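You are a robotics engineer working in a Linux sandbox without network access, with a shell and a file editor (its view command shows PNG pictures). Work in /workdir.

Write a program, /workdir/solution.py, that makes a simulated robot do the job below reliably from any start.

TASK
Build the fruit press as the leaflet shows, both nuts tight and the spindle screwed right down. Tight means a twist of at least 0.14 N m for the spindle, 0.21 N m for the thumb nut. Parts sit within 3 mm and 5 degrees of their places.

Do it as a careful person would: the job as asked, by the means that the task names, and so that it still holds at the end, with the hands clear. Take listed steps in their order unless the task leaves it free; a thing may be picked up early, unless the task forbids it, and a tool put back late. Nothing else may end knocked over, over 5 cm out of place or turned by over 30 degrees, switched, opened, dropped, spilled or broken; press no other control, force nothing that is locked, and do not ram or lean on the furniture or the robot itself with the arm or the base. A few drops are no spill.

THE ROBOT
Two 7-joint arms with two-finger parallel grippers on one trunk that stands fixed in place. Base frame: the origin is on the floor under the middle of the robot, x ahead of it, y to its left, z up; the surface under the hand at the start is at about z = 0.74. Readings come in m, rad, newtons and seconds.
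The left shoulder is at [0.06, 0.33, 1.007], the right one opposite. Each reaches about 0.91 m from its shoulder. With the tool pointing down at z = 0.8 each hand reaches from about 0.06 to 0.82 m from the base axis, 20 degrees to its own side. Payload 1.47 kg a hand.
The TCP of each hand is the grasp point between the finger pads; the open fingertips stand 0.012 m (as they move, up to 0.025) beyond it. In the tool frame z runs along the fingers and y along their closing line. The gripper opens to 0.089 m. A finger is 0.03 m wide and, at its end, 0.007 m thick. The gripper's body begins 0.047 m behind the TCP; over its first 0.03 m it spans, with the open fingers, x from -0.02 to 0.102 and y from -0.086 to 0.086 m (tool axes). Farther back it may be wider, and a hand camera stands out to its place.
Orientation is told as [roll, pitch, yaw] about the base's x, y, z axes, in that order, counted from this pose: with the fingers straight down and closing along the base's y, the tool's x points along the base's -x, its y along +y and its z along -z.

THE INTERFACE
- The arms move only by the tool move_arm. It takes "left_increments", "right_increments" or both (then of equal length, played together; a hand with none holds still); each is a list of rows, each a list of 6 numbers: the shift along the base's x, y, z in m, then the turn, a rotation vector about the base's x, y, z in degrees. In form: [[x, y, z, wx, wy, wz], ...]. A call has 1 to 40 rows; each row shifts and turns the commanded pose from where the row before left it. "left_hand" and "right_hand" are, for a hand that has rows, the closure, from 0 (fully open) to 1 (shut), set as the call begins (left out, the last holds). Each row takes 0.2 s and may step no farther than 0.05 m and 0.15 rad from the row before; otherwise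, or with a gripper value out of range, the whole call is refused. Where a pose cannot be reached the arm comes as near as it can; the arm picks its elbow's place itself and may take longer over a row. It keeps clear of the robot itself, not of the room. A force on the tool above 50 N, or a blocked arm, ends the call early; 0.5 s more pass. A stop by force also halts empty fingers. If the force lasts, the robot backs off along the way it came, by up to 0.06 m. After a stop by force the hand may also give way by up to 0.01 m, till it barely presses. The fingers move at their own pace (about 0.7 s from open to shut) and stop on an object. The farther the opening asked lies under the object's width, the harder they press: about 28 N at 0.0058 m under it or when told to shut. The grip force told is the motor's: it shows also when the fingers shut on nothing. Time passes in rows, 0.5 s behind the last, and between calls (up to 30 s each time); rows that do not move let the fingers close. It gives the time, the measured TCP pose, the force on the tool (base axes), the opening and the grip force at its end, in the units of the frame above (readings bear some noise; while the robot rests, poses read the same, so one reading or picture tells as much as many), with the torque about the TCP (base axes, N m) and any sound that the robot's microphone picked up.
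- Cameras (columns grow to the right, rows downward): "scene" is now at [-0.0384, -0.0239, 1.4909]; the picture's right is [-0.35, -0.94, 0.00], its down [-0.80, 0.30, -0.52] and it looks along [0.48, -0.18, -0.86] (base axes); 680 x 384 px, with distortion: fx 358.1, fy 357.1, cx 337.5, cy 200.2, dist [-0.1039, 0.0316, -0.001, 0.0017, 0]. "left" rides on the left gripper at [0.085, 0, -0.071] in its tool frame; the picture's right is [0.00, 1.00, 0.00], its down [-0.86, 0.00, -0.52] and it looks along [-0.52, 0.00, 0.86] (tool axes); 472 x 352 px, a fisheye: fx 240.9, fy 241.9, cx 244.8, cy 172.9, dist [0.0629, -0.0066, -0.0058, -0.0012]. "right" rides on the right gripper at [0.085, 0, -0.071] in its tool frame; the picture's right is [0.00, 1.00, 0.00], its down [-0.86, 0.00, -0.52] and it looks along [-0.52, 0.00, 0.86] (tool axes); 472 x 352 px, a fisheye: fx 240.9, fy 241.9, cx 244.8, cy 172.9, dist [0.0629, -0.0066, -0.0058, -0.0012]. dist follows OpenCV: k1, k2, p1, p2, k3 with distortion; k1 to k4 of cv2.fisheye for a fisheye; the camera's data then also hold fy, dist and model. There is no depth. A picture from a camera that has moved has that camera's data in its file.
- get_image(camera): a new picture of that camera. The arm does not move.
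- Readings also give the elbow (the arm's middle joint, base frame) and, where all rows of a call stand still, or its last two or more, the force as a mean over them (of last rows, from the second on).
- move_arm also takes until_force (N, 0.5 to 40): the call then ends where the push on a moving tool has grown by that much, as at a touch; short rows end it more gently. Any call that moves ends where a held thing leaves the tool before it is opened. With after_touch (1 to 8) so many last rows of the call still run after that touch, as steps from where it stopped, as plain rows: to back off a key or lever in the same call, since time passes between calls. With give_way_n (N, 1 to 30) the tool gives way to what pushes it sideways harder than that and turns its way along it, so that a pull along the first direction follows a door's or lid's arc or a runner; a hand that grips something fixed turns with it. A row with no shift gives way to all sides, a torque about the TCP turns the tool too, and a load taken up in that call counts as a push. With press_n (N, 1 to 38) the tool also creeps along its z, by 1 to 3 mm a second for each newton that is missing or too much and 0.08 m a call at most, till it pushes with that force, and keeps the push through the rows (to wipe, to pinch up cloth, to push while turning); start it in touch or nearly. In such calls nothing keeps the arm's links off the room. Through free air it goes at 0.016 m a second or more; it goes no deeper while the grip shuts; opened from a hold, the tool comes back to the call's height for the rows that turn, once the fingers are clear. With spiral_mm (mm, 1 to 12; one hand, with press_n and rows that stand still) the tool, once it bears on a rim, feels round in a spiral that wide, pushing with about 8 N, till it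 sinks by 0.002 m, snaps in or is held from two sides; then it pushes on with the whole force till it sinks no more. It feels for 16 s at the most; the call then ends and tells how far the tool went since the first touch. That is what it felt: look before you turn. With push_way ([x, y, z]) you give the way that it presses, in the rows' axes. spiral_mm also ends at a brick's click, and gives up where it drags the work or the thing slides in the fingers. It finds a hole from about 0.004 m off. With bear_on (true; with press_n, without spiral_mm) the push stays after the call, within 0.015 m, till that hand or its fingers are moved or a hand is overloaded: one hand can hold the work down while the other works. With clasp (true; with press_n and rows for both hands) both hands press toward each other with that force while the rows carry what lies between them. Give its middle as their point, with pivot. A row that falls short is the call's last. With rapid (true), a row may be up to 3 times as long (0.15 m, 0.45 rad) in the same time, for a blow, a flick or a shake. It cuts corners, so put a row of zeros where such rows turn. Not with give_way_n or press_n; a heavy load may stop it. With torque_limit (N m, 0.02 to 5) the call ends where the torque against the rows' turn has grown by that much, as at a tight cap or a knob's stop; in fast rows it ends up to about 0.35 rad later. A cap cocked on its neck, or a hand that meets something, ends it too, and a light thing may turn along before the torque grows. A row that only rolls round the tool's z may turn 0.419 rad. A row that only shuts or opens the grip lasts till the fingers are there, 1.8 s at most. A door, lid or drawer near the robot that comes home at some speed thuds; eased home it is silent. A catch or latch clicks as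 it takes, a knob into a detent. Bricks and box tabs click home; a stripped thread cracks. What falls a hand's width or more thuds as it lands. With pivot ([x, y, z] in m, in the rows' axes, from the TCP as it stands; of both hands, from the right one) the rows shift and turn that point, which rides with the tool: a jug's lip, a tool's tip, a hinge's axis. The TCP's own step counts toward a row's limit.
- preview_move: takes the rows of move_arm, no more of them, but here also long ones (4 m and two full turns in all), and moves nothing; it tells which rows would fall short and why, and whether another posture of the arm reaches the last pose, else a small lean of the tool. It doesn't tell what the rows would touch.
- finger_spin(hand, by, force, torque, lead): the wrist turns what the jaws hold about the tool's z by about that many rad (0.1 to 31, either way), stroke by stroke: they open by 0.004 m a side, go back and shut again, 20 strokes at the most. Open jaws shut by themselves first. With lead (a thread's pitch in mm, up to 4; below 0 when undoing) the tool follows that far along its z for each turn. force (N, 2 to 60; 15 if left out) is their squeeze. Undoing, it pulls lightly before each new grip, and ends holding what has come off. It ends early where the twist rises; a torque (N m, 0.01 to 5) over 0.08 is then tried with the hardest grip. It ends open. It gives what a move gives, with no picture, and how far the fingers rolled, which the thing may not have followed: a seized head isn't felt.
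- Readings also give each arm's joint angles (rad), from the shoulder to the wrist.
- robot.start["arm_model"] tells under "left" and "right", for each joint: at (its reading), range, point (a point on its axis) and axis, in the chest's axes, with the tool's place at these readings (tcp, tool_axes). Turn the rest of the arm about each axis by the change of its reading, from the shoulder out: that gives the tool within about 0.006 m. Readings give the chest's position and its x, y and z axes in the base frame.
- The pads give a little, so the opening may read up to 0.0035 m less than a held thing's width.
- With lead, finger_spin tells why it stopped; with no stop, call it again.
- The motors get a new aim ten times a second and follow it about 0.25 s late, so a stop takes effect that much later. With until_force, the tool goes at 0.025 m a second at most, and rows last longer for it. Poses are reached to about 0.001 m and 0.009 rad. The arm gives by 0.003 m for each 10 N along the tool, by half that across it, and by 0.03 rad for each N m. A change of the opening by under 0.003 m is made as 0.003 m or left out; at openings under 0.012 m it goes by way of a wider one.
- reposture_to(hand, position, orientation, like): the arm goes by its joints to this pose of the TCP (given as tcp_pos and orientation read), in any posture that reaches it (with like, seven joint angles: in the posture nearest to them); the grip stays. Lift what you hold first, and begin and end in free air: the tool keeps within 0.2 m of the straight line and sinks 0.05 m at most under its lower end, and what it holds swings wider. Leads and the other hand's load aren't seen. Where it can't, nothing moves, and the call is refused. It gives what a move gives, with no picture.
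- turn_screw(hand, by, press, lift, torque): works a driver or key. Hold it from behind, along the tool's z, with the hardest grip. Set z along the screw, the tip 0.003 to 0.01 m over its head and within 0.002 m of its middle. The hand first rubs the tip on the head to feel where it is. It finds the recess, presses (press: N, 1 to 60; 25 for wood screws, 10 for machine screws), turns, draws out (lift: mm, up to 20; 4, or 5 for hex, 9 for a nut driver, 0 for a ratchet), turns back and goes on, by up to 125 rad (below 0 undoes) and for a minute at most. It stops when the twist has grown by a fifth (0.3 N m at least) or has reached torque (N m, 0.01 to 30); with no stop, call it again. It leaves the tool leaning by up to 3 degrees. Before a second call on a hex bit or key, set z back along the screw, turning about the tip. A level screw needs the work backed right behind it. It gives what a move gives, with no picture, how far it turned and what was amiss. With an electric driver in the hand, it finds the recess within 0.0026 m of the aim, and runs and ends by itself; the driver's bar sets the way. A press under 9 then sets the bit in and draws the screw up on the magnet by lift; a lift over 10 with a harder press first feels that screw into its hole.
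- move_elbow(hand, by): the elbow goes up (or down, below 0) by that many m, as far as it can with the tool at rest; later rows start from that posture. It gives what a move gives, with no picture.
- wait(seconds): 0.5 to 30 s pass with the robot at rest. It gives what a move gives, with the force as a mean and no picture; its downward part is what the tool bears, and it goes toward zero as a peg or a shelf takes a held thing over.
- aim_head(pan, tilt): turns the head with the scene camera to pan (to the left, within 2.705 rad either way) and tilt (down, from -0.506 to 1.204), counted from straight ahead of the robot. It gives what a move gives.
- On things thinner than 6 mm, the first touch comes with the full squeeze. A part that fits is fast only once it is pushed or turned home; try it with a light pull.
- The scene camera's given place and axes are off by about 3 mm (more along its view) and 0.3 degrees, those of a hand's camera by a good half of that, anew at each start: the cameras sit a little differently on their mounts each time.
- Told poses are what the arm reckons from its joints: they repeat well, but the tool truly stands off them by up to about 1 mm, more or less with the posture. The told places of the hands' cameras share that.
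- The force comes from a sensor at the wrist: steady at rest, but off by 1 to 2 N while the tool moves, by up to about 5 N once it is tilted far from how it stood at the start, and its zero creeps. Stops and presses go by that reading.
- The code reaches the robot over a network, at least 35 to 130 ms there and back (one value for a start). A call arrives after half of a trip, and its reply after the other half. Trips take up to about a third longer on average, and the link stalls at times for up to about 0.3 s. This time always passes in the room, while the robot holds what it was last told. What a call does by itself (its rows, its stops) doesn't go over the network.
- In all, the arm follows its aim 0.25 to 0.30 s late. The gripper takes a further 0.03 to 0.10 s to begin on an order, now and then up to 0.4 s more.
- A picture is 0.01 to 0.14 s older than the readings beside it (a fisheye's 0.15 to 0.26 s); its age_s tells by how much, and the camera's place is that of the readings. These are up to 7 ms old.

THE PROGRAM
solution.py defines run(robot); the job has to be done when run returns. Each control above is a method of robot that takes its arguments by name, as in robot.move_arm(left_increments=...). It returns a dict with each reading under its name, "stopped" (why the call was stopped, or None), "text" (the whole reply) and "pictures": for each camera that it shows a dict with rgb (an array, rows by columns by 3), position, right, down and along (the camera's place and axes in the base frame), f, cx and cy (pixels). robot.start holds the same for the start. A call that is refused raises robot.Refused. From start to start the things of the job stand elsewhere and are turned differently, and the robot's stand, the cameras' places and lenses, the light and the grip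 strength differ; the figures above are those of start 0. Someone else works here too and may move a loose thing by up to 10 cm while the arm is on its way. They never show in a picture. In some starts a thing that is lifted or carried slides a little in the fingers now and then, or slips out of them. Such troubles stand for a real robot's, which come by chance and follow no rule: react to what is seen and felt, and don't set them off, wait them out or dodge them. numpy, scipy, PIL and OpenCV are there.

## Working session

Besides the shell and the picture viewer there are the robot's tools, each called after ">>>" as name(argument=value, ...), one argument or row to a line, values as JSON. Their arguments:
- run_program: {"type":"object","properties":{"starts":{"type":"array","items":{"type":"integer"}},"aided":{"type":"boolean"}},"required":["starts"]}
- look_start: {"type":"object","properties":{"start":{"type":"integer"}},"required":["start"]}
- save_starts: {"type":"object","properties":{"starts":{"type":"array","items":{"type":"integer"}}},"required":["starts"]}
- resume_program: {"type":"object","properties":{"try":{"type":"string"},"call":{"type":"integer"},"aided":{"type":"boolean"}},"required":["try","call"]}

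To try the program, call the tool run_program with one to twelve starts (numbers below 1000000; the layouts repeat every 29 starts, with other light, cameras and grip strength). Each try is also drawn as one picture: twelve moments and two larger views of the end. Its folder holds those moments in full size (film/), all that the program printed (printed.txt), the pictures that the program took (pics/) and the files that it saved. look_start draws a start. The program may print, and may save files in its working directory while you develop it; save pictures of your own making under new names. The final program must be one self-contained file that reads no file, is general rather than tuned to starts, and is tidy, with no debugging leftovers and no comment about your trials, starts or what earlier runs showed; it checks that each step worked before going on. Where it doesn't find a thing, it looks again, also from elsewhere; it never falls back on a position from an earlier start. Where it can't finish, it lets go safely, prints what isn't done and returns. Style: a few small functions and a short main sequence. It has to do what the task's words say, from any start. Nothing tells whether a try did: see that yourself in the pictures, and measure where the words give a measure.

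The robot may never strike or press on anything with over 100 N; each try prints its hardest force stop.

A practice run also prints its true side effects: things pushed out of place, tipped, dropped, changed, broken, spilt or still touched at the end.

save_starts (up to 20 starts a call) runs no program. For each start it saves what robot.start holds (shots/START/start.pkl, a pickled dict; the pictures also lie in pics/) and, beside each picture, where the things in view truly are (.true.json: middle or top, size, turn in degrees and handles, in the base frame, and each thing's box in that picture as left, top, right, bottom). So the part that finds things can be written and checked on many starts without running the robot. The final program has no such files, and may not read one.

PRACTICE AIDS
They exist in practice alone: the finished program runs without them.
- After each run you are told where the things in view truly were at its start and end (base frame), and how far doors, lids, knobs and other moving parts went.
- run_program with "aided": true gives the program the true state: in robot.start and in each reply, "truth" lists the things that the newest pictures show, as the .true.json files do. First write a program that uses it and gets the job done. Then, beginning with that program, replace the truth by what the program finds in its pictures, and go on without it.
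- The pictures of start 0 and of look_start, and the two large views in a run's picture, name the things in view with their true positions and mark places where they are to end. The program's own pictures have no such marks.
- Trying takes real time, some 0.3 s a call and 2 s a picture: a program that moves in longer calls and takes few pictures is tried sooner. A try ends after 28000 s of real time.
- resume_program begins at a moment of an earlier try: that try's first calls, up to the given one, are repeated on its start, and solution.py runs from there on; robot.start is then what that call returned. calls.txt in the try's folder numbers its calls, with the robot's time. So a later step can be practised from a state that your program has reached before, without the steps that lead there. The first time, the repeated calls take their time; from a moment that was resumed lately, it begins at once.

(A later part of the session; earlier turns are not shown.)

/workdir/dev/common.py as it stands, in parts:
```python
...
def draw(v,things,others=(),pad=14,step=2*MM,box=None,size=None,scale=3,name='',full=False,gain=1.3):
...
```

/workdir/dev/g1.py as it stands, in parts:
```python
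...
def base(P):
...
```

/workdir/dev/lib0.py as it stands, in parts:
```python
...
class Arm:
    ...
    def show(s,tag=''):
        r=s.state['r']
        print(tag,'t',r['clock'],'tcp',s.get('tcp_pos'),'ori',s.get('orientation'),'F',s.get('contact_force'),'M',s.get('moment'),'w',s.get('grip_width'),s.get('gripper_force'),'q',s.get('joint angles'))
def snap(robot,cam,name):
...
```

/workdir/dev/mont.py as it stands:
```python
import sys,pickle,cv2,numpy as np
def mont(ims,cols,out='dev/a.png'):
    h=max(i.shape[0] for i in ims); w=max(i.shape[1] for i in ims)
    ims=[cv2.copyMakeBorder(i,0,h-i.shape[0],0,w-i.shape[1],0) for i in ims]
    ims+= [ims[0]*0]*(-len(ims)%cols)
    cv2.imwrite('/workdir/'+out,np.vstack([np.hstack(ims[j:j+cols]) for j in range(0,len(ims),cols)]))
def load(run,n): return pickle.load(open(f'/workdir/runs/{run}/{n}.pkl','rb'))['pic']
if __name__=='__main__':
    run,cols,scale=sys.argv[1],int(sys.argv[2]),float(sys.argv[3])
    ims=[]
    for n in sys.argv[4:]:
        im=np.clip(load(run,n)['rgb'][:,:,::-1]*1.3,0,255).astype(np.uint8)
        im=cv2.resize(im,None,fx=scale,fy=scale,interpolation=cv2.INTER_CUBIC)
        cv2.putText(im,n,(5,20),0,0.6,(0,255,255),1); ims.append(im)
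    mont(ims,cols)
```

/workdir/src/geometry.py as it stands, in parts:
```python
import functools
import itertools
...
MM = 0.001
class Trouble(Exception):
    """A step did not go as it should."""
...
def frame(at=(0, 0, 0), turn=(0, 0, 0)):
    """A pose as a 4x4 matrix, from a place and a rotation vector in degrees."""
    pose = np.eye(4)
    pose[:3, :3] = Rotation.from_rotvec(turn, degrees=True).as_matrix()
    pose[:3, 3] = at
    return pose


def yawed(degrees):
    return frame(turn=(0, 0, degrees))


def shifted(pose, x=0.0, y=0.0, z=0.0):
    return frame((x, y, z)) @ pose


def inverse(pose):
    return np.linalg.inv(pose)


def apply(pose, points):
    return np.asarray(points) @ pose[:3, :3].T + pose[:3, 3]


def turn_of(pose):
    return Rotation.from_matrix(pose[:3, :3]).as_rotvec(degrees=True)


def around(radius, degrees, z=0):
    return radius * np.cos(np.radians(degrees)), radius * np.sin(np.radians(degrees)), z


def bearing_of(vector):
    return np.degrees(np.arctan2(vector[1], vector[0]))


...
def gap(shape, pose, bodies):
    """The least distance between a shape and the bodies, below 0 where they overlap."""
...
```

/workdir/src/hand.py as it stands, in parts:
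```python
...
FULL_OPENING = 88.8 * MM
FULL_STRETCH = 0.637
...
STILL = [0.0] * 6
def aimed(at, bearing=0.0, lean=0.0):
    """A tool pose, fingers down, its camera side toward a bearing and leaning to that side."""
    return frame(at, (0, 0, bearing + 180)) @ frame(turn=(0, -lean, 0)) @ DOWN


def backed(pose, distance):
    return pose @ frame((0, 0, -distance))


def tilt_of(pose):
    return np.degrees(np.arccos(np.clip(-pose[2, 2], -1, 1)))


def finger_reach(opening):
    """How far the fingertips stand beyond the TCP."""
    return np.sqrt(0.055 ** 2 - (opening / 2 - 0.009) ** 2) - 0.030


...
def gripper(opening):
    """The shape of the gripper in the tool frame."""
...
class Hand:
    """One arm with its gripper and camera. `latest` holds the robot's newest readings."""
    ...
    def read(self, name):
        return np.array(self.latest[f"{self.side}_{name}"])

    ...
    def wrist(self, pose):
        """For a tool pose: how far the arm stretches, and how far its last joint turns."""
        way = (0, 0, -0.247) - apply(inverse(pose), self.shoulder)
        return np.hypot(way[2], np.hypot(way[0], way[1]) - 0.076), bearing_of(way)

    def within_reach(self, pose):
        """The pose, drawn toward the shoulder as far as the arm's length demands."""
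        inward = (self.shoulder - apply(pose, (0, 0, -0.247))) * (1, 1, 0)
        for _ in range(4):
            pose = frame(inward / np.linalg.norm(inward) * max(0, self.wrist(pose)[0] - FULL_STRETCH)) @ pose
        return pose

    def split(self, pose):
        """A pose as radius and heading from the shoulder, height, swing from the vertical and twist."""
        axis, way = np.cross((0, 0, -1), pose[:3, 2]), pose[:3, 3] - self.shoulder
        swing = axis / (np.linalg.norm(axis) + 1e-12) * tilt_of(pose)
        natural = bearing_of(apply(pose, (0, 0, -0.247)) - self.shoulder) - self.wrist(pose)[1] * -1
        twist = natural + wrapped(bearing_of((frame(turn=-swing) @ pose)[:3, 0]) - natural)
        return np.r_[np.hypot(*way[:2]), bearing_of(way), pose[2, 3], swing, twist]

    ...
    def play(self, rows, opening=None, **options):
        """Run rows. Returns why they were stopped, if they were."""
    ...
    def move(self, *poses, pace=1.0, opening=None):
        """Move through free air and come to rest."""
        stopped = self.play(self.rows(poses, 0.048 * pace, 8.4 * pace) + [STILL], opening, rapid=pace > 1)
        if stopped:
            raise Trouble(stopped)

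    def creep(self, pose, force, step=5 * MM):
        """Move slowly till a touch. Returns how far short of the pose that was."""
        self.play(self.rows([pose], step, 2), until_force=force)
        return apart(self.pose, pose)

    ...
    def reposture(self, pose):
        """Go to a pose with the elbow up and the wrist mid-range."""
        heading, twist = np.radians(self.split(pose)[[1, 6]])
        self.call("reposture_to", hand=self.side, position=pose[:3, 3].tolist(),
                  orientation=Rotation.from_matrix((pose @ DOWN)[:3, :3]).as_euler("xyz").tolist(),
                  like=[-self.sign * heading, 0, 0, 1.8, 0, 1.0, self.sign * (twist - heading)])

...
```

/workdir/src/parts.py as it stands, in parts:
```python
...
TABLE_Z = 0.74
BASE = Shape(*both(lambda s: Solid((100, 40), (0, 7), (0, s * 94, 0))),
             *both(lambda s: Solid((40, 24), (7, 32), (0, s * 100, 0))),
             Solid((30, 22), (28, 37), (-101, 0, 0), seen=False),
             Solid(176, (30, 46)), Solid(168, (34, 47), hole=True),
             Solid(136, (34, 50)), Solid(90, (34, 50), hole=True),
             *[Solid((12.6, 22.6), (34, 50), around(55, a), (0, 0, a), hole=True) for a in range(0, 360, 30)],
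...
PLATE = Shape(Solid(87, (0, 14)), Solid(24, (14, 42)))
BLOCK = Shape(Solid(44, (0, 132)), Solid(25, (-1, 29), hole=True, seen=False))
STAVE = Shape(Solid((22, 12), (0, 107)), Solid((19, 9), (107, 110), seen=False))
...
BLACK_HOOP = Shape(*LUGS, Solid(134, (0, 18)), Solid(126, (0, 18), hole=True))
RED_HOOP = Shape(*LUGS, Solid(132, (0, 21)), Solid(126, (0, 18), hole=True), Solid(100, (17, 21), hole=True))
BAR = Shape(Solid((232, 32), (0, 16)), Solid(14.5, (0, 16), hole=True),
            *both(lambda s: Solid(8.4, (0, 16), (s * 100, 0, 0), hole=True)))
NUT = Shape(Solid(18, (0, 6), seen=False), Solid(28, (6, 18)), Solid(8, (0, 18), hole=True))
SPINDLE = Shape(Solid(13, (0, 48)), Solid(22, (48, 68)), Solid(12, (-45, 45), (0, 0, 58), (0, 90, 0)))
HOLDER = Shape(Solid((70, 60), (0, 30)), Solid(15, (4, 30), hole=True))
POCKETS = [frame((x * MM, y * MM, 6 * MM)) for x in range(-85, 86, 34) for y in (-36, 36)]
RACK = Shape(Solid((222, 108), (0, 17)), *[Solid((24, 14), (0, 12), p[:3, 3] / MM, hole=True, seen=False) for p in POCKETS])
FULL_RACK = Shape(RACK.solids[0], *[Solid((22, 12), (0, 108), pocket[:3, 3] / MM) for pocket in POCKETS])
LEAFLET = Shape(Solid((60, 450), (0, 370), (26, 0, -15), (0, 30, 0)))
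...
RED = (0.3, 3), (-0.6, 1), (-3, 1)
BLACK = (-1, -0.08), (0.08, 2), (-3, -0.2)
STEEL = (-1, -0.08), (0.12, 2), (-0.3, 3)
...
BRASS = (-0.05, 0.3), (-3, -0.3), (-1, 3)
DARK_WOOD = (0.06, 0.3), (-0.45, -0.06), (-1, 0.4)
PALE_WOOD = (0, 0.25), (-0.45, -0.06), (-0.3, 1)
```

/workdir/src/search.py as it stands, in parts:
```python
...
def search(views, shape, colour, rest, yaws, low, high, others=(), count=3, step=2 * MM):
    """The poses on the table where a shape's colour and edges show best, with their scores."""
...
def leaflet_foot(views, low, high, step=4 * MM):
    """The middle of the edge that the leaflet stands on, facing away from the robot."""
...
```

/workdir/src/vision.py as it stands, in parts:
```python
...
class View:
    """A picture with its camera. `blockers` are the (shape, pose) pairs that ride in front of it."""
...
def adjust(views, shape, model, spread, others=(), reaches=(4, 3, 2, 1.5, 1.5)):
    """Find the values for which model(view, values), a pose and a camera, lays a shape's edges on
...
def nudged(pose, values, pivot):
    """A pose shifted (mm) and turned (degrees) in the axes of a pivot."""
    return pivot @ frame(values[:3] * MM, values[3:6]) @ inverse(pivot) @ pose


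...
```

```bash
cd /workdir; sed -i 's/ - self.wrist(pose)\[1\] \* -1/ + self.wrist(pose)[1]/' src/hand.py
cat > src/plan.py <<'E'


# ---------------------------------------------------------------- things and how to hold them

APPROACH = 55 * MM
UPRIGHT = np.eye(4)


@dataclasses.dataclass(eq=False)
class Grip:
    """The tool's pose in a part's frame, the part's width there, and how awkward it is."""
    pose: np.ndarray
    width: float
    cost: float

    @property
    def wide(self):
        return round(self.width + 14 * MM, 3)

    @property
    def loose(self):
        return round(self.width + 5 * MM, 3)


def pinch(width, x, z, lean, bearing=0, cost=0.0):
    """A grip whose fingers point at (x, 0) and whose lowest corner is at the height z, in mm."""
    tip = np.array([x, 0, z + 15 * abs(np.sin(np.radians(lean)))]) * MM
    return Grip(backed(aimed(tip, bearing, lean), finger_reach(width * MM)), width * MM, cost + (lean / 45) ** 2)


LEANS = range(-45, 46, 15)
PLATE_GRIPS = [pinch(24, 0, 17, lean) for lean in LEANS]
BLOCK_GRIPS = [pinch(44, -lean / 5, 100, lean) for lean in LEANS]
STAVE_GRIPS = [pinch(12, x - lean / 4.5, 99 - abs(lean) / 20, lean, cost=abs(x) / 15) for lean in LEANS for x in (-4, 0, 4)]
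HOOP_GRIPS = [pinch(14, x, 3, side * lean, 90 - 90 * side, (x - 74) / 10 - 0.8 * (lean / 45) ** 2)
              for x in (76, 80, 84) for lean in range(0, 61, 10) for side in (-1, 1)]
BAR_GRIPS = [pinch(32, x, 3, lean, cost=abs(x) / 30) for x in (-50, -25, 0, 25, 50) for lean in LEANS]
NUT_GRIPS = [pinch(28, 0, 4, 0)]
SPINDLE_GRIPS = [pinch(22, 0, 46, 0)]


@dataclasses.dataclass(eq=False)
class Thing:
    """Something on the table. Turned by `period` degrees about its z it looks the same."""
    name: str
    shape: Shape
    colour: tuple = None
    period: int = 360
    grips: list = ()
    pose: np.ndarray = None

    @property
    def twins(self):
        return [yawed(angle) for angle in range(0, 360, self.period)]

    @property
    def yaws(self):
        return [0] if self.period < 90 else np.arange(0, self.period, np.degrees(6 * MM / self.shape.high[0]))


class Bench:
    """What is known of the table, and the hands that work at it."""

    def __init__(self, robot):
        latest = dict(robot.start)
        self.right, self.left = self.hands = [Hand(robot, side, latest) for side in ("right", "left")]
        self.busy = self.left
        self.leaflet = Thing("leaflet", LEAFLET)
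        self.base = Thing("base", BASE, RED, 1)
        self.rack = Thing("rack", RACK, PALE_WOOD, 180)
        self.holder = Thing("holder", HOLDER, PALE_WOOD, 180)
        self.plate = Thing("plate", PLATE, DARK_WOOD, 15, PLATE_GRIPS)
        self.block = Thing("block", BLOCK, STEEL, 15, BLOCK_GRIPS)
        self.staves = [Thing("stave", STAVE, PALE_WOOD, 180, STAVE_GRIPS) for _ in POCKETS]
        self.black_hoop = Thing("black hoop", BLACK_HOOP, BLACK, 180, HOOP_GRIPS)
        self.red_hoop = Thing("red hoop", RED_HOOP, RED, 180, HOOP_GRIPS)
        self.bar = Thing("crossbar", BAR, RED, 180, BAR_GRIPS)
        self.nuts = [Thing("thumb nut", NUT, BRASS, 15, NUT_GRIPS) for _ in range(2)]
        self.spindle = Thing("spindle", SPINDLE, STEEL, 180, SPINDLE_GRIPS)
        self.things = [self.leaflet, self.base, self.rack, *self.staves, self.black_hoop, self.red_hoop, self.bar,
                       self.block, self.plate, self.holder, *self.nuts, self.spindle]

    def bodies(self, *but):
        return [(thing.shape, thing.pose) for thing in self.things if thing.pose is not None and thing not in but]

    def room(self, tool, opening, *but):
        """How far the gripper stays from the table and from all things but the named ones."""
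        shape = gripper(opening)
        return min(gap(shape, tool, self.bodies(*but)), apply(tool, shape.points)[:, 2].min() - TABLE_Z + 8 * MM)

    def sky(self, tool, load=None):
        """The pose above a tool's at which it and its load, a (thing, grip pose) pair, pass over everything."""
        low = apply(tool, gripper(0.02).points)[:, 2].min()
        if load:
            low = min(low, apply(tool @ inverse(load[1]), load[0].shape.points)[:, 2].min())
        high = max(TABLE_Z + 0.214, *(pose[2, 3] + shape.high[2] for shape, pose in self.bodies(self.leaflet, load and load[0])), 0)
        return shifted(tool, z=max(0, high + 15 * MM - low))


# ---------------------------------------------------------------- choosing a way

@dataclasses.dataclass
class Plan:
    hand: Hand
    thing: Thing
    grip: Grip
    pick: np.ndarray
    lift: list
    goal: np.ndarray


def strain(hand, tool):
    """How awkward a tool pose is for an arm. Infinite where it cannot take it."""
    stretch, twist = hand.wrist(tool)
    spread = np.linalg.norm((apply(tool, (0, 0, -0.247)) - hand.shoulder)[:2])
    if stretch > FULL_STRETCH or abs(twist) > 155 or spread < 0.2 or tilt_of(tool) > 65:
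        return np.inf
    return (twist / 180) ** 4 + (tilt_of(tool) / 90) ** 2 + max(0, stretch - 0.6) * 10 + max(0, 0.3 - spread) * 5


def way_up(bench, hand, tool, load, aside=(0, 0)):
    """The poses from a tool's up to its sky, or None if the gripper or its load would touch something."""
    thing, grip = load
    rise, path = bench.sky(tool, (thing, grip.pose))[2, 3] - tool[2, 3], []
    for height in [*(z for z in np.cumsum(np.arange(4, 60, 5)) * MM if z < rise), rise]:
        pose = hand.within_reach(shifted(tool, *aside, height))
        allowed = min(3 * MM, np.linalg.norm((pose - tool)[:2, 3]) - 1.5 * MM)
        if gap(thing.shape, pose @ inverse(grip.pose), bench.bodies(thing)) < allowed or bench.room(pose, grip.loose, thing) < -0.5 * MM:
            return None
        path.append(pose)
    return path


def crowding(room):
    return np.inf if room < -0.5 * MM else 3 * max(0, 1 - room / (10 * MM)) ** 2


def choose(bench, things, goals, hands):
    """The easiest way to bring one of the things to one of the goals."""

    @functools.cache
    def picking(hand, thing, grip, twin):
        tool = thing.pose @ thing.twins[twin] @ grip.pose
        room = min(bench.room(backed(tool, back), grip.wide, thing) for back in np.linspace(0, APPROACH, 3))
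        asides = [(0, 0)] + [around(size, angle)[:2] for size in (0.025, 0.05) for angle in range(0, 360, 45)]
        if crowding(room) < np.inf and gap(gripper(grip.wide), tool, [(thing.shape, thing.pose)]) > 0.7 * MM:
            for aside in asides if thing is bench.bar else asides[:1]:
                if lift := way_up(bench, hand, tool, (thing, grip), aside):
                    return crowding(room), tool, lift
        return np.inf, None, None

    @functools.cache
    def placing(hand, grip, goal):
        tool = goals[goal] @ grip.pose
        cost = crowding(min(bench.room(shifted(tool, z=z), grip.loose, things[0]) for z in (0, 0.01, 0.03)))
        return cost if cost < np.inf and way_up(bench, hand, tool, (things[0], grip)) else np.inf

    options, goals = [], [goal @ twin for goal in goals for twin in things[0].twins]
    for hand, grip in itertools.product(hands, things[0].grips):
        picks = [(strain(hand, thing.pose @ twin @ grip.pose), thing, number) for thing in things for number, twin in enumerate(thing.twins)]
        places = [(strain(hand, goal @ grip.pose), number) for number, goal in enumerate(goals)]
        options += [(grip.cost + 0.5 * (hand is not bench.busy) + pick + place, hand, grip, thing, twin, goal)
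                    for (pick, thing, twin), (place, goal) in itertools.product(picks, places) if pick + place < np.inf]
    least, best = np.inf, None
    for cost, hand, grip, thing, twin, goal in sorted(options, key=lambda option: option[0]):
        if cost < least and cost + placing(hand, grip, goal) < least:
            extra, tool, lift = picking(hand, thing, grip, twin)
            if cost + placing(hand, grip, goal) + extra < least:
                least, best = cost + placing(hand, grip, goal) + extra, Plan(hand, thing, grip, tool, lift, goals[goal])
    return best
E
sed -i 's/^import functools/import dataclasses\nimport functools/' src/geometry.py
cat > dev/t3.py <<'E'
import sys; sys.path.insert(0,'/workdir/dev')
from common import *
class Rb: start={}
def bench_of(l):
    b=Bench(Rb); f=pickle.load(open(f'/workdir/dev/found{l}.pkl','rb'))
    for k,t in dict(leaflet=b.leaflet,base=b.base,rack=b.rack,black=b.black_hoop,red=b.red_hoop,bar=b.bar,block=b.block,plate=b.plate,holder=b.holder,nut9=b.nuts[0],nut10=b.nuts[1],spindle=b.spindle).items(): t.pose=f[k]
    for s,p in zip(b.staves,POCKETS): s.pose=b.rack.pose@p
    b.busy=b.right
    return b
def desc(p):
    if p is None: return 'None'
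    g=p.grip.pose; tip=apply(g,(0,0,finger_reach(p.grip.width)))*1000
    lean=np.degrees(np.arcsin(-g[2,0]))
    return '%s x%.0f lean%.0f tw%.0f/%.0f st%.2f'%(p.hand.side[0],tip[0],lean,p.hand.wrist(p.pick)[1],p.hand.wrist(p.goal@g)[1],p.hand.wrist(p.pick)[0])
if __name__=='__main__':
  for l in map(int,sys.argv[1:]):
    b=bench_of(l); B=b.base.pose; out=[]; t0=time.time()
    def do(things,goal,label):
        p=choose(b,things,[B@goal],b.hands)
        out.append(label+': '+desc(p))
        th=p.thing if p else things[0]
        th.pose=p.goal if p else B@goal
        if p: b.busy=p.hand
        return th
    Z=lambda z,a=0,x=0,y=0: frame((x*MM,y*MM,z*MM),(0,0,a))
    do([b.plate],Z(34),'plate'); do([b.block],Z(48),'block')
    left=list(b.staves)
    for a in (90,270,60,120,240,300,30,150,210,330,0,180):
        left.remove(do(left,Z(34,a+90,*around(55,a)[:2]),str(a)))
    do([b.black_hoop],Z(50),'black'); do([b.red_hoop],Z(127),'red'); do([b.bar],Z(184,90),'bar')
    do([b.nuts[0]],Z(200,0,0,100),'nut');do([b.nuts[1]],Z(200,0,0,-100),'nut')
    print(l,'%.0fs'%(time.time()-t0),' | '.join(out),flush=True)
E
export OMP_NUM_THREADS=1 OPENBLAS_NUM_THREADS=1; python dev/t3.py 0 2 4 > /tmp/o1 & python dev/t3.py 3 6 8; wait; cat /tmp/o1
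```

```text
3 32s plate: r x0 lean0 tw2/-4 st0.31 | block: r x0 lean0 tw7/-4 st0.61 | 90: r x3 lean-30 tw51/-33 st0.50 | 270: r x3 lean-30 tw49/-17 st0.52 | 60: r x3 lean-30 tw47/128 st0.55 | 120: r x3 lean-30 tw45/6 st0.57 | 240: r x3 lean-30 tw43/-56 st0.60 | 300: r x1 lean15 tw35/16 st0.61 | 30: r x3 lean-30 tw44/105 st0.47 | 150: r x3 lean-30 tw41/46 st0.50 | 210: r x3 lean-30 tw40/-88 st0.52 | 330: r x3 lean-15 tw32/49 st0.61 | 0: r x7 lean-30 tw36/81 st0.58 | 180: r x7 lean-30 tw41/79 st0.62 | black: r x84 lean10 tw43/-16 st0.57 | red: r x84 lean0 tw-38/-16 st0.54 | bar: r x50 lean30 tw44/64 st0.45 | nut: r x0 lean0 tw1/0 st0.46 | nut: r x0 lean0 tw-4/-7 st0.33
6 27s plate: r x0 lean0 tw2/5 st0.51 | block: r x0 lean0 tw2/5 st0.32 | 90: r x-3 lean30 tw51/-17 st0.58 | 270: r x-3 lean30 tw53/-1 st0.56 | 60: r x-3 lean30 tw56/-43 st0.53 | 120: r x-1 lean-15 tw55/14 st0.47 | 240: r x-3 lean15 tw46/-30 st0.58 | 300: r x-3 lean30 tw58/27 st0.51 | 30: r x-3 lean30 tw59/-67 st0.59 | 150: r x-7 lean30 tw62/41 st0.56 | 210: r x-7 lean30 tw57/-59 st0.60 | 330: r x-3 lean30 tw-112/52 st0.48 | 0: r x0 lean0 tw52/82 st0.59 | 180: r x0 lean0 tw55/79 st0.57 | black: r x84 lean10 tw31/-7 st0.51 | red: r x76 lean40 tw-50/-8 st0.55 | bar: r x0 lean15 tw49/78 st0.46 | nut: r x0 lean0 tw-6/6 st0.36 | nut: r x0 lean0 tw-1/6 st0.24
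8 32s plate: r x0 lean0 tw6/-4 st0.53 | block: r x0 lean0 tw3/-4 st0.39 | 90: r x3 lean-30 tw61/-33 st0.50 | 270: r x3 lean-30 tw58/-18 st0.52 | 60: r x1 lean15 tw44/-51 st0.58 | 120: r x3 lean-30 tw56/5 st0.54 | 240: r x3 lean-30 tw54/-56 st0.56 | 300: r x-3 lean30 tw-128/17 st0.58 | 30: r x3 lean-30 tw45/105 st0.55 | 150: r x3 lean-30 tw47/45 st0.53 | 210: r x3 lean-30 tw49/-88 st0.51 | 330: r x3 lean-15 tw45/49 st0.53 | 0: r x0 lean0 tw44/73 st0.55 | 180: r x7 lean-30 tw49/79 st0.61 | black: r x84 lean-30 tw56/-36 st0.38 | red: r x84 lean0 tw-77/-17 st0.53 | bar: r x0 lean15 tw73/69 st0.32 | nut: r x0 lean0 tw-4/0 st0.36 | nut: r x0 lean0 tw-0/7 st0.23
0 33s plate: r x0 lean0 tw4/-1 st0.34 | block: r x0 lean0 tw-6/-1 st0.41 | 90: r x3 lean-30 tw58/-48 st0.54 | 270: r x-3 lean30 tw57/-23 st0.60 | 60: r x-3 lean30 tw-107/-61 st0.53 | 120: r x3 lean-30 tw68/-12 st0.47 | 240: r x3 lean-30 tw65/-70 st0.49 | 300: r x-3 lean30 tw-110/6 st0.54 | 30: r x3 lean-30 tw62/97 st0.50 | 150: r x3 lean-30 tw60/30 st0.52 | 210: r x3 lean-30 tw68/-101 st0.55 | 330: r x-3 lean30 tw-115/34 st0.57 | 0: r x7 lean-30 tw61/73 st0.60 | 180: r x7 lean-30 tw63/67 st0.58 | black: r x84 lean10 tw32/-25 st0.54 | red: r x76 lean40 tw-53/-28 st0.48 | bar: r x0 lean15 tw51/57 st0.24 | nut: r x0 lean0 tw1/48 st0.27 | nut: r x0 lean0 tw6/-3 st0.24
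2 33s plate: r x0 lean0 tw3/2 st0.47 | block: r x0 lean0 tw3/2 st0.26 | 90: r x3 lean-30 tw59/-43 st0.56 | 270: r x3 lean-30 tw62/-29 st0.54 | 60: r x-3 lean30 tw-106/-58 st0.56 | 120: r x3 lean-30 tw72/-6 st0.57 | 240: r x3 lean-30 tw69/-66 st0.58 | 300: r x-3 lean30 tw-108/9 st0.49 | 30: r x3 lean-30 tw67/99 st0.59 | 150: r x3 lean-30 tw70/35 st0.50 | 210: r x3 lean-30 tw67/-97 st0.51 | 330: r x-3 lean30 tw-116/37 st0.53 | 0: r x7 lean-30 tw64/75 st0.61 | 180: r x7 lean-30 tw62/70 st0.62 | black: r x84 lean-30 tw-10/-51 st0.34 | red: r x84 lean0 tw-72/-24 st0.41 | bar: r x0 lean0 tw38/62 st0.32 | nut: r x0 lean0 tw-3/52 st0.35 | nut: r x0 lean0 tw7/-1 st0.21
4 27s plate: r x0 lean0 tw-6/6 st0.43 | block: r x0 lean0 tw-5/6 st0.38 | 90: r x-3 lean30 tw46/-17 st0.58 | 270: r x-3 lean30 tw48/-1 st0.55 | 60: r x-3 lean30 tw50/-43 st0.53 | 120: r x-1 lean-15 tw49/14 st0.45 | 240: r x-1 lean-15 tw47/-36 st0.47 | 300: r x-3 lean30 tw52/27 st0.60 | 30: r x-3 lean30 tw55/-66 st0.58 | 150: r x-7 lean30 tw-117/41 st0.46 | 210: r x3 lean-30 tw51/-80 st0.45 | 330: r x3 lean-15 tw49/60 st0.55 | 0: r x0 lean0 tw47/82 st0.57 | 180: r x0 lean0 tw50/79 st0.55 | black: r x84 lean10 tw48/-7 st0.45 | red: r x76 lean40 tw-55/-8 st0.51 | bar: r x0 lean15 tw59/78 st0.14 | nut: r x0 lean0 tw-6/6 st0.41 | nut: r x0 lean0 tw-2/7 st0.25
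```

```bash
cd /workdir; python - <<'E'
s=open('/workdir/src/plan.py').read()
s=s.replace("if stretch > FULL_STRETCH or abs(twist) > 155 or spread < 0.2 or tilt_of(tool) > 65:","if not 0.16 < stretch <= FULL_STRETCH or abs(twist) > 155 or spread < 0.2 or tilt_of(tool) > 65:")
s=s.replace("max(0, 0.3 - spread) * 5","max(0, 0.24 - stretch) * 10")
open('/workdir/src/plan.py','w').write(s)
E
cat > src/steps.py <<'E'


# ---------------------------------------------------------------- looking about

STATIONS = (0.36, 45), (0.60, 42), (0.56, 8), (0.56, -26), (0.34, -38), (0.30, 2)
TABLE = (0.15, -0.92), (1.0, 0.38)
LYING_SPINDLE = frame((0, 0, 11 * MM)) @ frame(turn=(-85, 0, 0)) @ frame((0, 0, -58 * MM))


def travel(bench, hand, pose, load=None, opening=None):
    """Up, across above everything, and down to a pose."""
    if hand is not bench.busy:
        park(bench, bench.busy)
        bench.busy = hand

    def column(foot):
        rise = bench.sky(foot, load)[2, 3] - foot[2, 3]
        top = hand.within_reach(shifted(foot, z=rise))
        count = 4 if np.linalg.norm((top - foot)[:2, 3]) > MM else 1
        return [hand.within_reach(shifted(foot, z=z)) for z in np.linspace(0, rise, count + 1)[1:] if rise > MM]

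    hand.move(*column(hand.pose), *column(pose)[::-1], pose, pace=1 if load else 1.6, opening=opening)


def park(bench, hand):
    hand.move(hand.within_reach(bench.sky(hand.pose)))
    hand.reposture(aimed((0.25, hand.sign * 0.55, 1.1), hand.sign * 45))


def look_at(bench, hand, target, turn=0, lean=-18):
    """A view of a point from above everything."""
    tool = aimed((0, 0, 0), bearing_of(target - hand.shoulder) + turn, lean)
    sight, camera = apply(tool, (-0.31, 0, 0.95)), apply(tool, (0.085, 0, -0.071))
    height = bench.sky(tool)[2, 3] + 0.01
    at = target - camera + sight * (height + camera[2] - target[2]) / sight[2]
    travel(bench, hand, hand.within_reach(frame(at) @ tool), opening=FULL_OPENING)
    return hand.look()


def sweep(bench):
    hand, views = bench.right, []
    for radius, heading in STATIONS:
        pose = aimed(hand.shoulder * (1, 1, 0) + around(radius, heading, 1.07), heading, -18)
        if bench.busy is not hand:
            park(bench, bench.busy)
            hand.reposture(pose)
            bench.busy = hand
        travel(bench, hand, pose, opening=FULL_OPENING)
        views.append(hand.look())
    return views


def calibrate(bench, hand):
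    """Learn how the hand's camera truly sits, from views of the base."""
    base = bench.base
    views = [look_at(bench, hand, apply(base.pose, (0, 0, 0.05)), turn, lean)
             for turn, lean in ((0, -18), (-85, -10), (-85, -35), (0, 10), (85, -35), (85, -10))]
    pivot = frame(base.pose[:3, 3])
    for _ in range(2):
        mount, pose = views[0].mount, base.pose
        values, match = adjust(views, BASE, lambda view, v: (nudged(pose, v, pivot), view.told @ nudged(mount, v[6:], np.eye(4))),
                               (5, 5, 2, 0, 0, 2, 2, 2, 2, 0.3, 0.3, 0.3), bench.bodies(base))
        base.pose, hand.mount = nudged(pose, values, pivot), nudged(mount, values[6:], np.eye(4))
        for view in views:
            view.mount = hand.mount
    log("calibrated", hand.side, match, hand.mount[:3, 3] / MM, turn_of(hand.mount), base.pose[:3, 3], turn_of(base.pose))


def find(bench, thing, views, low, high):
    others = bench.bodies(thing, *bench.staves) if thing is bench.rack else bench.bodies(thing)
    shape = FULL_RACK if thing is bench.rack else thing.shape
    rest, yaws = (LYING_SPINDLE, range(0, 360, 8)) if thing is bench.spindle else (UPRIGHT, thing.yaws)
    score, pose = search(views, shape, thing.colour, rest, yaws, low, high, others, count=1)[0]
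    thing.pose, match = fit(views, shape, pose, others)
    log("found", thing.name, score, match, thing.pose[:3, 3], bearing_of(thing.pose[:3, 0]))
    if thing is bench.rack:
        for stave, pocket in zip(bench.staves, POCKETS):
            stave.pose = thing.pose @ pocket


def survey(bench):
    views = sweep(bench)
    bench.leaflet.pose = leaflet_foot(views, (0.45, -0.92), (1.3, 0.5))
    find(bench, bench.base, views, *TABLE)
    calibrate(bench, bench.right)
    for view in views:
        view.mount = bench.right.mount
    for thing in bench.things[2:]:
        if thing not in bench.staves:
            find(bench, thing, views, *TABLE)


def locate(bench, thing):
    middle = thing.pose[:3, 3]
    view = look_at(bench, bench.right, middle)
    reach = 0.12 + thing.shape.high[0]
    find(bench, thing, [view], middle - reach, middle + reach)


# ---------------------------------------------------------------- picking and placing

def take(bench, plan):
    """Grip a thing and lift it."""
    hand, thing, grip = plan.hand, plan.thing, plan.grip
    if hand.mount is None:
        calibrate(bench, hand)
    travel(bench, hand, backed(plan.pick, APPROACH), opening=grip.wide)
    pose, match = fit([hand.look()], thing.shape, thing.pose, bench.bodies(thing), spread=(3, 3, 0, 0, 0, 2 * (thing.period > 90)))
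    log("hover", thing.name, match, (pose - thing.pose)[:3, 3] / MM, turn_of(pose @ inverse(thing.pose)))
    change, thing.pose = pose @ inverse(thing.pose), pose
    pick = change @ plan.pick
    hand.move(backed(pick, 30 * MM))
    short = hand.creep(pick, 4)
    width = hand.grip(0)
    log("gripped", short / MM, width / MM, hand.read("contact_force"))
    if short > 2 * MM or not -4 * MM < width - grip.width < 2 * MM:
        raise Trouble(f"the grip on the {thing.name} failed")
    held = inverse(thing.pose) @ pick
    thing.pose = None
    hand.move(*(change @ pose for pose in plan.lift[:1] + plan.lift[3::3] + plan.lift[-1:]), pace=0.6)
    return held


def in_hand(bench, hand, thing, held, view):
    """The tool's pose in the frame of the thing that it holds, as a picture shows it."""
    pose, match = fit([view], thing.shape, hand.pose @ inverse(held), bench.bodies(), (2, 0.3, 1, 0.3, 2, 0.3), hand.pose)
    change = inverse(hand.pose) @ pose @ held
    log("in hand", thing.name, match, change[:3, 3] / MM, turn_of(change))
    return inverse(pose) @ hand.pose


def put(bench, plan, held, depth):
    hand, thing, base = plan.hand, plan.thing, bench.base
    travel(bench, hand, shifted(plan.goal @ held, z=depth + 8 * MM), (thing, held))
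    view = hand.look()
    held = in_hand(bench, hand, thing, held, view)
    seen, match = fit([view], BASE, base.pose, [*bench.bodies(base), (thing.shape, hand.pose @ inverse(held))], (2, 2, 0, 0, 0, 0.3))
    log("base", match, (seen - base.pose)[:3, 3] / MM, turn_of(seen @ inverse(base.pose)))
    goal = seen @ inverse(base.pose) @ plan.goal @ held
    hand.move(shifted(goal, z=depth + 4 * MM))
    hand.creep(shifted(goal, z=-4 * MM), 4, 3 * MM)
    log("touch", (hand.pose - goal)[:3, 3] / MM, hand.read("contact_force"), hand.read("moment"))
    if (hand.pose - goal)[2, 3] > 2.5 * MM:
        hand.look()
        hand.play([STILL] * 3, press_n=10, spiral_mm=4, push_way=[0, 0, -1])
        log("spiral", (hand.pose - goal)[:3, 3] / MM, hand.read("contact_force"), hand.latest["text"][:300])
    hand.grip(plan.grip.loose)
    thing.pose = plan.goal
    hand.move(hand.within_reach(shifted(hand.pose, z=0.05)))
    pose, match = fit([hand.look()], thing.shape, thing.pose, bench.bodies(thing), (3, 3, 3, 2, 2, 3))
    log("placed", match, (pose - thing.pose)[:3, 3] / MM, turn_of(pose @ inverse(thing.pose)))


def install(bench, things, place, depth):
    plan = choose(bench, things, [bench.base.pose @ place], bench.hands)
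    if plan is None:
        raise Trouble(f"no way to grip the {things[0].name}")
    log("PLAN", plan.thing.name, place[:3, 3] / MM, desc(plan))
    put(bench, plan, take(bench, plan), depth)
    return plan.thing
E
cat > dev/hooks.py <<'E'


import pickle, sys, time, traceback, os
np.set_printoptions(precision=2, suppress=True, linewidth=200)
DEV = dict(n=0, views=0, clock=0, fits=[])
def log(*a):
    def f(x):
        if isinstance(x, (float, np.floating)): return '%.2f' % x
        if isinstance(x, np.ndarray) and x.size == 3 and 0.5 < abs(x[2]) < 1.3 and 0.1 < x[0] < 1.2 and abs(x[2]-0.9)<0.3 and abs(x[1])<1 and a[0] in ('found','calibrated'): return str((x*1000).round(1))
        return str(x)
    print('%4d %5.0fs' % (DEV['n'], DEV['clock']), *map(f, a), flush=True)
def desc(p):
    g=p.grip.pose; tip=apply(g,(0,0,finger_reach(p.grip.width)))*1000
    lean=np.degrees(np.arcsin(-g[2,0]))
    return '%s x%.0f lean%.0f tw%.0f/%.0f st%.2f'%(p.hand.side[0],tip[0],lean,p.hand.wrist(p.pick)[1],p.hand.wrist(p.goal@g)[1],p.hand.wrist(p.pick)[0])
_call = Hand.call
def call(self, control, **k):
    DEV['n'] += 1
    r = _call(self, control, **k)
    DEV['clock'] = r.get('clock', DEV['clock'])
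    with open('trace.txt', 'a') as f:
        s = self.side
        kk = {a: (len(b) if a.endswith('increments') else b) for a, b in k.items() if a not in ('like',)}
        f.write(f"{DEV['n']} {DEV['clock']:.1f} {control} {kk} -> {r.get(s+'_tcp_pos')} F{r.get(s+'_contact_force')} M{r.get(s+'_moment')} w{r.get(s+'_grip_width')} q{r.get(s+'_joint angles')} {r.get('stopped') or ''} {[(a,b) for a,b in r.items() if not a.startswith(('left_','right_','chest','head','clock','text','pictures','stopped','truth'))]}\n")
    return r
Hand.call = call
_look = Hand.look
def look(self):
    v = _look(self); v.n = DEV['n']; v.tool = self.pose
    os.makedirs('v', exist_ok=True)
    pickle.dump(dict(pic=v.lens, mount=v.mount, tool=self.pose, width=float(self.read('grip_width'))), open(f'v/{v.n}.pkl', 'wb'))
    return v
Hand.look = look
SHAPES = {id(v): k for k, v in list(globals().items()) if isinstance(v, Shape)}
_fit = fit
def fit(views, shape, pose, others=(), *a, **k):
    out = _fit(views, shape, pose, others, *a, **k)
    with open('fits.pkl', 'ab') as f:
        pickle.dump(dict(views=[v.n for v in views], mount=views[0].mount, shape=SHAPES.get(id(shape)), guess=pose, pose=out[0], match=out[1], a=a, k=k,
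                         others=[(SHAPES.get(id(s)), p) for s, p in others if id(s) in SHAPES]), f)
    return out
def save(bench, tag, **extra):
    pickle.dump(dict(poses=[t.pose for t in bench.things], mounts=[h.mount for h in bench.hands], busy=bench.busy.side, n=DEV['n'], **extra), open(f'state_{tag}.pkl', 'wb'))
    log('SAVED', tag)
def restore(bench, path):
    s = pickle.load(open('/workdir/runs/' + path, 'rb'))
    for t, p in zip(bench.things, s['poses']): t.pose = p
    for h, m in zip(bench.hands, s['mounts']): h.mount = m
    bench.busy = getattr(bench, s['busy']); DEV['n'] = s['n']
    return s
E
cat > dev/e2.py <<'E'
def Z(z,a=0,x=0,y=0): return frame((x*MM,y*MM,z*MM),(0,0,a))
def run(robot):
    b=Bench(robot)
    survey(b); save(b,'survey')
    locate(b,b.plate); install(b,[b.plate],Z(34),0.016); save(b,'plate')
    locate(b,b.block); install(b,[b.block],Z(48),0.028); save(b,'block')
    locate(b,b.rack)
    left=list(b.staves)
    for a in (90,270,60,120):
        left.remove(install(b,left,Z(34,a+90,*around(55,a)[:2]),0.016)); save(b,f's{a}')
E
cat > dev/build.sh <<'E'
cd /workdir; cat src/geometry.py src/parts.py src/vision.py src/search.py src/hand.py src/plan.py src/steps.py dev/hooks.py $1 > solution.py; python -c "import ast;ast.parse(open('solution.py').read())"
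E
sh dev/build.sh dev/e2.py
```

```text
(no output)
```

>>> run_program(
  starts=[0],
)

```text
start 0: the program ran to its end; ended at 220 s after 113 calls; force stops 0; side effects: none; picture: runs/009_start0/film.png
truly, at the start (base frame, m): stave middle [0.476, 0.187, 0.801], turned -78.0 degrees; stave middle [0.554, 0.168, 0.801], turned -78.0 degrees; stave middle [0.497, 0.087, 0.801], turned -78.0 degrees; stave middle [0.568, 0.101, 0.801], turned -78.0 degrees; stave middle [0.54, 0.234, 0.801], turned -78.0 degrees; stave middle [0.49, 0.12, 0.801], turned -78.0 degrees; stave middle [0.574, 0.068, 0.801], turned -78.0 degrees; stave middle [0.504, 0.053, 0.801], turned -78.0 degrees; stave middle [0.547, 0.201, 0.801], turned -78.0 degrees; stave middle [0.47, 0.22, 0.801], turned -78.0 degrees; stave middle [0.561, 0.135, 0.801], turned -78.0 degrees; stave middle [0.483, 0.153, 0.801], turned -78.0 degrees; black hoop middle [0.301, 0.11, 0.749], turned -82.0 degrees; red top hoop middle [0.475, -0.402, 0.75], turned -84.0 degrees; pressing plate middle [0.332, -0.646, 0.761], turned -139.0 degrees; pressing block middle [0.476, -0.551, 0.806], turned 106.0 degrees
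truly, at the end (base frame, m): stave middle [0.476, 0.187, 0.801], turned -78.0 degrees; stave middle [0.554, 0.168, 0.801], turned -78.0 degrees; stave middle [0.387, -0.072, 0.829], turned -150.0 degrees; stave middle [0.568, 0.101, 0.801], turned -78.0 degrees; stave middle [0.54, 0.234, 0.801], turned -78.0 degrees; stave middle [0.49, 0.12, 0.801], turned -78.0 degrees; stave middle [0.495, -0.007, 0.749], turned 103.0 degrees; stave middle [0.415, -0.175, 0.829], turned -180.0 degrees; stave middle [0.547, 0.201, 0.801], turned -78.0 degrees; stave middle [0.415, -0.065, 0.829], turned -180.0 degrees; stave middle [0.561, 0.135, 0.801], turned -78.0 degrees; stave middle [0.483, 0.153, 0.801], turned -78.0 degrees; black hoop middle [0.301, 0.11, 0.749], turned -82.0 degrees; red top hoop middle [0.475, -0.402, 0.75], turned -84.0 degrees; pressing plate middle [0.416, -0.12, 0.795], turned -108.0 degrees; pressing block middle [0.416, -0.12, 0.854], turned 136.0 degrees
  0.   -0.15]
  54   105s touch [ 0.76  0.34 -0.57] [ 0.  -0.2 -1.5] [0.03 0.01 0.  ]
  57   107s placed 0.80 [-1.03 -0.89 -2.03] [-0.24  0.29  0.04]
  57   107s SAVED block
  59   109s found rack 0.65 0.68 [521.  142.7 740. ] 101.77
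  59   109s PLAN stave [ 0. 55. 34.] r x3 lean-30 tw58/-47 st0.53
  61   114s hover stave 0.87 [ 0.07 -0.07  0.  ] [0.   0.   0.04]
  64   119s gripped 0.56 12.00 [-0.2 -0.4 -0.4]
  67   127s in hand stave 0.74 [-2.12  0.16 -0.31] [0.15 1.26 0.14]
  67   127s base 0.82 [ 0.01 -0.06  0.  ] [ 0.   0.  -0.3]
  69   131s touch [ 0.06  0.62 -0.9 ] [ 0.2 -0.2  0.3] [ 0.05 -0.02  0.03]
  72   133s placed 0.90 [-1.45 -0.45  0.27] [-0.29  0.66 -0.71]
  72   133s SAVED s90
  72   133s PLAN stave [ -0. -55.  34.] r x-3 lean30 tw58/-22 st0.60
  74   138s hover stave 0.52 [-0.31 -2.8   0.  ] [0.  0.  0.7]
  77   143s gripped 0.38 12.00 [ 0.1 -0.1  0.4]
  80   151s in hand stave 0.88 [ 0.96  0.2  -0.25] [-0.53 -0.28  0.14]
  80   151s base 0.81 [-1.05 -0.09  0.  ] [ 0.    0.   -0.08]
  82   155s touch [ 0.04 -0.43  0.69] [0.1 0.  0.2] [ 0.07 -0.04 -0.02]
  85   157s placed 0.87 [-0.42 -0.24 -0.3 ] [ 0.14 -0.1   0.08]
  85   157s SAVED s270
  85   157s PLAN stave [27.5  47.63 34.  ] r x-3 lean30 tw-106/-60 st0.53
  87   162s hover stave 0.72 [-0.85 -1.96  0.  ] [0.   0.   0.14]
  90   166s gripped 0.42 12.00 [-0.1 -0.4  0.1]
  93   178s in hand stave 0.88 [-0.31 -0.54  0.43] [ 0.45 -0.25 -0.19]
  93   178s base 0.75 [ 0.09 -0.62  0.  ] [ 0.    0.   -0.27]
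  95   180s touch [ 0.06  1.1  22.93] [-2.5 -1.4  2.2] [ 0.18 -0.02  0.14]
  97   195s spiral [-12.94 -10.6   16.13] [1.7 0.2 7.8] clock: 194.6
left_tcp_pos: [0.25, 0.5501, 1.0997]
left_orientation: [0.002, -0.002, -2.358]
left_contact_force: [-0.1, 0.2, 0.4]
left_mean force: [-0.1, 0.13, 0.24]
left_moment: [-0.02, -0.01, 0.0]
left_grip_width: 0.0888
left_gripper_force: 0.1
left_joint angles: [-0.852, -0.625, -0.005, 2.213, -0.
 100   198s placed 0.42 [ 0.23 -0.61 -0.33] [-0.24  0.07  2.26]
 100   198s SAVED s60
 100   198s PLAN stave [-27.5   47.63  34.  ] r x3 lean-30 tw69/-11 st0.47
 102   202s hover stave 0.59 [-0.59 -0.03  0.  ] [ 0.    0.   -1.56]
 105   206s gripped 1.24 12.00 [ 0.1 -0.4 -0.1]
 108   214s in hand stave 0.70 [-2.26 -0.5   0.03] [-0.31  1.73 -0.19]
 108   214s base 0.83 [-0.03  0.04  0.  ] [ 0.    0.   -0.07]
 110   218s touch [ 0.01  0.45 -0.85] [ 0.9 -0.3  0. ] [ 0.08 -0.08  0.04]
 113   220s placed 0.78 [ 1.55  0.25 -0.44] [-0.17 -1.15 -2.71]
 113   220s SAVED s120
```

```bash
cd /workdir; head -32 runs/009_start0/printed.txt; sed -n 90,97p runs/009_start0/trace.txt; sed -n 93,97p runs/009_start0/calls.txt
cat > dev/fits.py <<'E'
"""usage: fits.py run cols size sel...   sel = view numbers (all fits of that view) ; rN = raw view"""
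import sys; sys.path.insert(0,'/workdir/dev')
from common import *
def rundir(r): return sorted(glob.glob(f'/workdir/runs/{r}*'))[0]
def getview(run,n,mount=None):
    d=pickle.load(open(f'{rundir(run)}/v/{n}.pkl','rb')); v=View(d['pic'],d['mount'] if mount is None else mount,[(gripper(round(d['width'],3)),d['tool'])]); v.tool=d['tool']; v.n=n; v.width=d['width']; return v
def fits(run):
    out=[]
    with open(f'{rundir(run)}/fits.pkl','rb') as f:
        while True:
            try: out.append(pickle.load(f))
            except EOFError: return out
def others(f): return [(globals()[s],p) for s,p in f['others']]
if __name__=='__main__':
    run,cols,size=sys.argv[1],int(sys.argv[2]),int(sys.argv[3]); ims=[]; F=fits(run)
    for a in sys.argv[4:]:
        if a[0]=='r':
            a,_,box=a.partition(':'); box=list(map(int,box.split(','))) if box else None
            ims.append(draw(getview(run,int(a[1:])),[],size=size,name=a,box=box)); continue
        for f in F:
            if f['views']==[int(a)]:
                ims.append(draw(getview(run,int(a),f['mount']),[(globals()[f['shape']],f['pose'])],others(f),size=size,name=f"{a} {f['shape']} {f['match']:.2f}",step=3*MM))
    mont(ims,cols)
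E
python dev/fits.py 009 3 480 r93 r96 93 67 74
```

```text
  15    20s found base 0.79 0.79 [ 415.4 -120.1  740. ] -0.22
  27    34s calibrated right 0.88 [-0.9   0.24  2.25] [-0.32  0.22 -0.22] [ 413.5 -120.6  739.2] [0.   0.   0.33]
  27    34s found rack 0.69 0.62 [519.5 143.  740. ] 101.52
  27    34s found black hoop 0.91 0.67 [299.3 107.3 740. ] 98.21
  27    34s found red hoop 1.08 0.75 [ 473.4 -403.3  740. ] 96.20
  27    34s found crossbar 1.13 0.89 [ 249.6 -137.8  740. ] 106.20
  27    34s found block 1.18 0.70 [ 473.6 -551.7  740. ] -0.13
  27    34s found plate 0.86 0.66 [ 328.1 -647.6  740. ] 0.35
  27    34s found holder 1.26 0.80 [ 336.5 -358.5  740. ] 117.17
  27    34s found thumb nut 1.34 0.73 [ 351.7 -512.2  740. ] 0.00
  27    34s found thumb nut 1.32 0.79 [ 350.3 -439.7  740. ] 0.15
  27    34s found spindle 0.50 0.57 [ 225.  -334.4  745.9] -108.09
  27    34s SAVED survey
  29    58s found plate 0.95 0.55 [ 328.4 -645.2  740. ] -1.40
  29    58s PLAN plate [ 0.  0. 34.] r x0 lean0 tw3/-0 st0.34
  31    65s hover plate 0.76 [ 1.14 -1.01  0.  ] [0. 0. 0.]
  34    69s gripped 0.46 24.00 [ 0.1 -0.1  0. ]
  37    76s in hand plate 0.73 [-0.4   0.47  1.11] [-0.15 -1.39 -0.  ]
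  37    76s base 0.77 [-0.53 -0.23  0.  ] [ 0.    0.   -0.05]
  39    80s touch [ 1.21 -0.3  -0.41] [-0.1 -0.2  0.9] [ 0.01  0.06 -0.01]
  42    83s placed 0.88 [-0.31 -0.15 -1.15] [0.19 1.33 0.03]
  42    83s SAVED plate
  44    86s found block 1.45 0.99 [ 473.5 -551.   740. ] 0.47
  44    86s PLAN block [ 0.  0. 48.] r x0 lean0 tw-1/-0 st0.41
  46    88s hover block 0.78 [-0.02 -1.03  0.  ] [ 0.  0. -0.]
  49    93s gripped 0.72 44.70 [ 0.   0.  -0.2]
  52   100s in hand block 0.85 [-0.89  0.23  1.06] [ 0.72 -0.25 -0.  ]
  52   100s base 0.84 [-0.39 -0.85  0.  ] [ 0.    0.   -0.15]
  54   105s touch [ 0.76  0.34 -0.57] [ 0.  -0.2 -1.5] [0.03 0.01 0.  ]
  57   107s placed 0.80 [-1.03 -0.89 -2.03] [-0.24  0.29  0.04]
  57   107s SAVED block
  59   109s found rack 0.65 0.68 [521.  142.7 740. ] 101.77
90 166.1 move_arm {'right_increments': 1, 'right_hand': 1.0} -> [0.5751, 0.0553, 0.8726] F[-0.1, -0.4, 0.1] M[0.05, 0.01, 0.0] w0.012 q[-1.904, -0.929, 2.023, 1.534, 1.391, 1.398, 1.203]  [("right joints allow a turn about the tool's z of", [1.745, -4.363])]
91 169.3 move_arm {'right_increments': 13, 'rapid': False} -> [0.5746, 0.0556, 1.096] F[0.1, -0.4, -0.7] M[0.08, 0.01, 0.0] w0.012 q[-2.025, -0.757, 1.897, 1.103, 1.239, 1.737, 1.539]  [("right joints allow a turn about the tool's z of", [1.396, -4.712])]
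92 177.8 move_arm {'right_increments': 39, 'rapid': False} -> [0.4325, -0.0678, 0.9239] F[-0.9, -0.6, 0.0] M[0.06, -0.01, 0.08] w0.012 q[-0.604, -0.372, 1.354, 2.358, -0.213, 0.717, -1.707]  [("right joints allow a turn about the tool's z of", [4.189, -1.571])]
93 177.8 get_image {'camera': 'right'} -> None FNone MNone wNone qNone  [('taken', '')]
94 179.0 move_arm {'right_increments': 2, 'rapid': False} -> [0.4328, -0.0667, 0.9228] F[-3.6, -2.5, 7.2] M[0.44, 0.08, 0.33] w0.012 q[-0.585, -0.361, 1.332, 2.37, -0.204, 0.695, -1.716]  [("right joints allow a turn about the tool's z of", [4.189, -1.571])]
95 180.1 move_arm {'right_increments': 9, 'until_force': 4} -> [0.4325, -0.0669, 0.9229] F[-2.5, -1.4, 2.2] M[0.18, -0.02, 0.14] w0.012 q[-0.586, -0.356, 1.333, 2.367, -0.211, 0.703, -1.712] stopped in row 3 (right hand): the force on the tool changed by as much as was asked; the commanded pose now lies on the row's line, as far along as the tool got [("right joints allow a turn about the tool's z of", [4.189, -1.571])]
96 180.1 get_image {'camera': 'right'} -> None FNone MNone wNone qNone  [('taken', '')]
97 194.6 move_arm {'right_increments': 3, 'press_n': 10, 'spiral_mm': 4, 'push_way': [0, 0, -1]} -> [0.4195, -0.0786, 0.9161] F[1.7, 0.2, 7.8] M[0.06, 0.03, -0.07] w0.012 q[-0.408, -0.382, 1.162, 2.475, -0.208, 0.618, -1.738]  [("right joints allow a turn about the tool's z of", [5.061, -1.571]), ('the right tool went since the first touch', [-0.0131, -0.0117, -0.0068])]
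93 177.8 s get_image
94 179.0 s move_arm
95 180.1 s move_arm
96 180.2 s get_image
97 194.6 s move_arm
```

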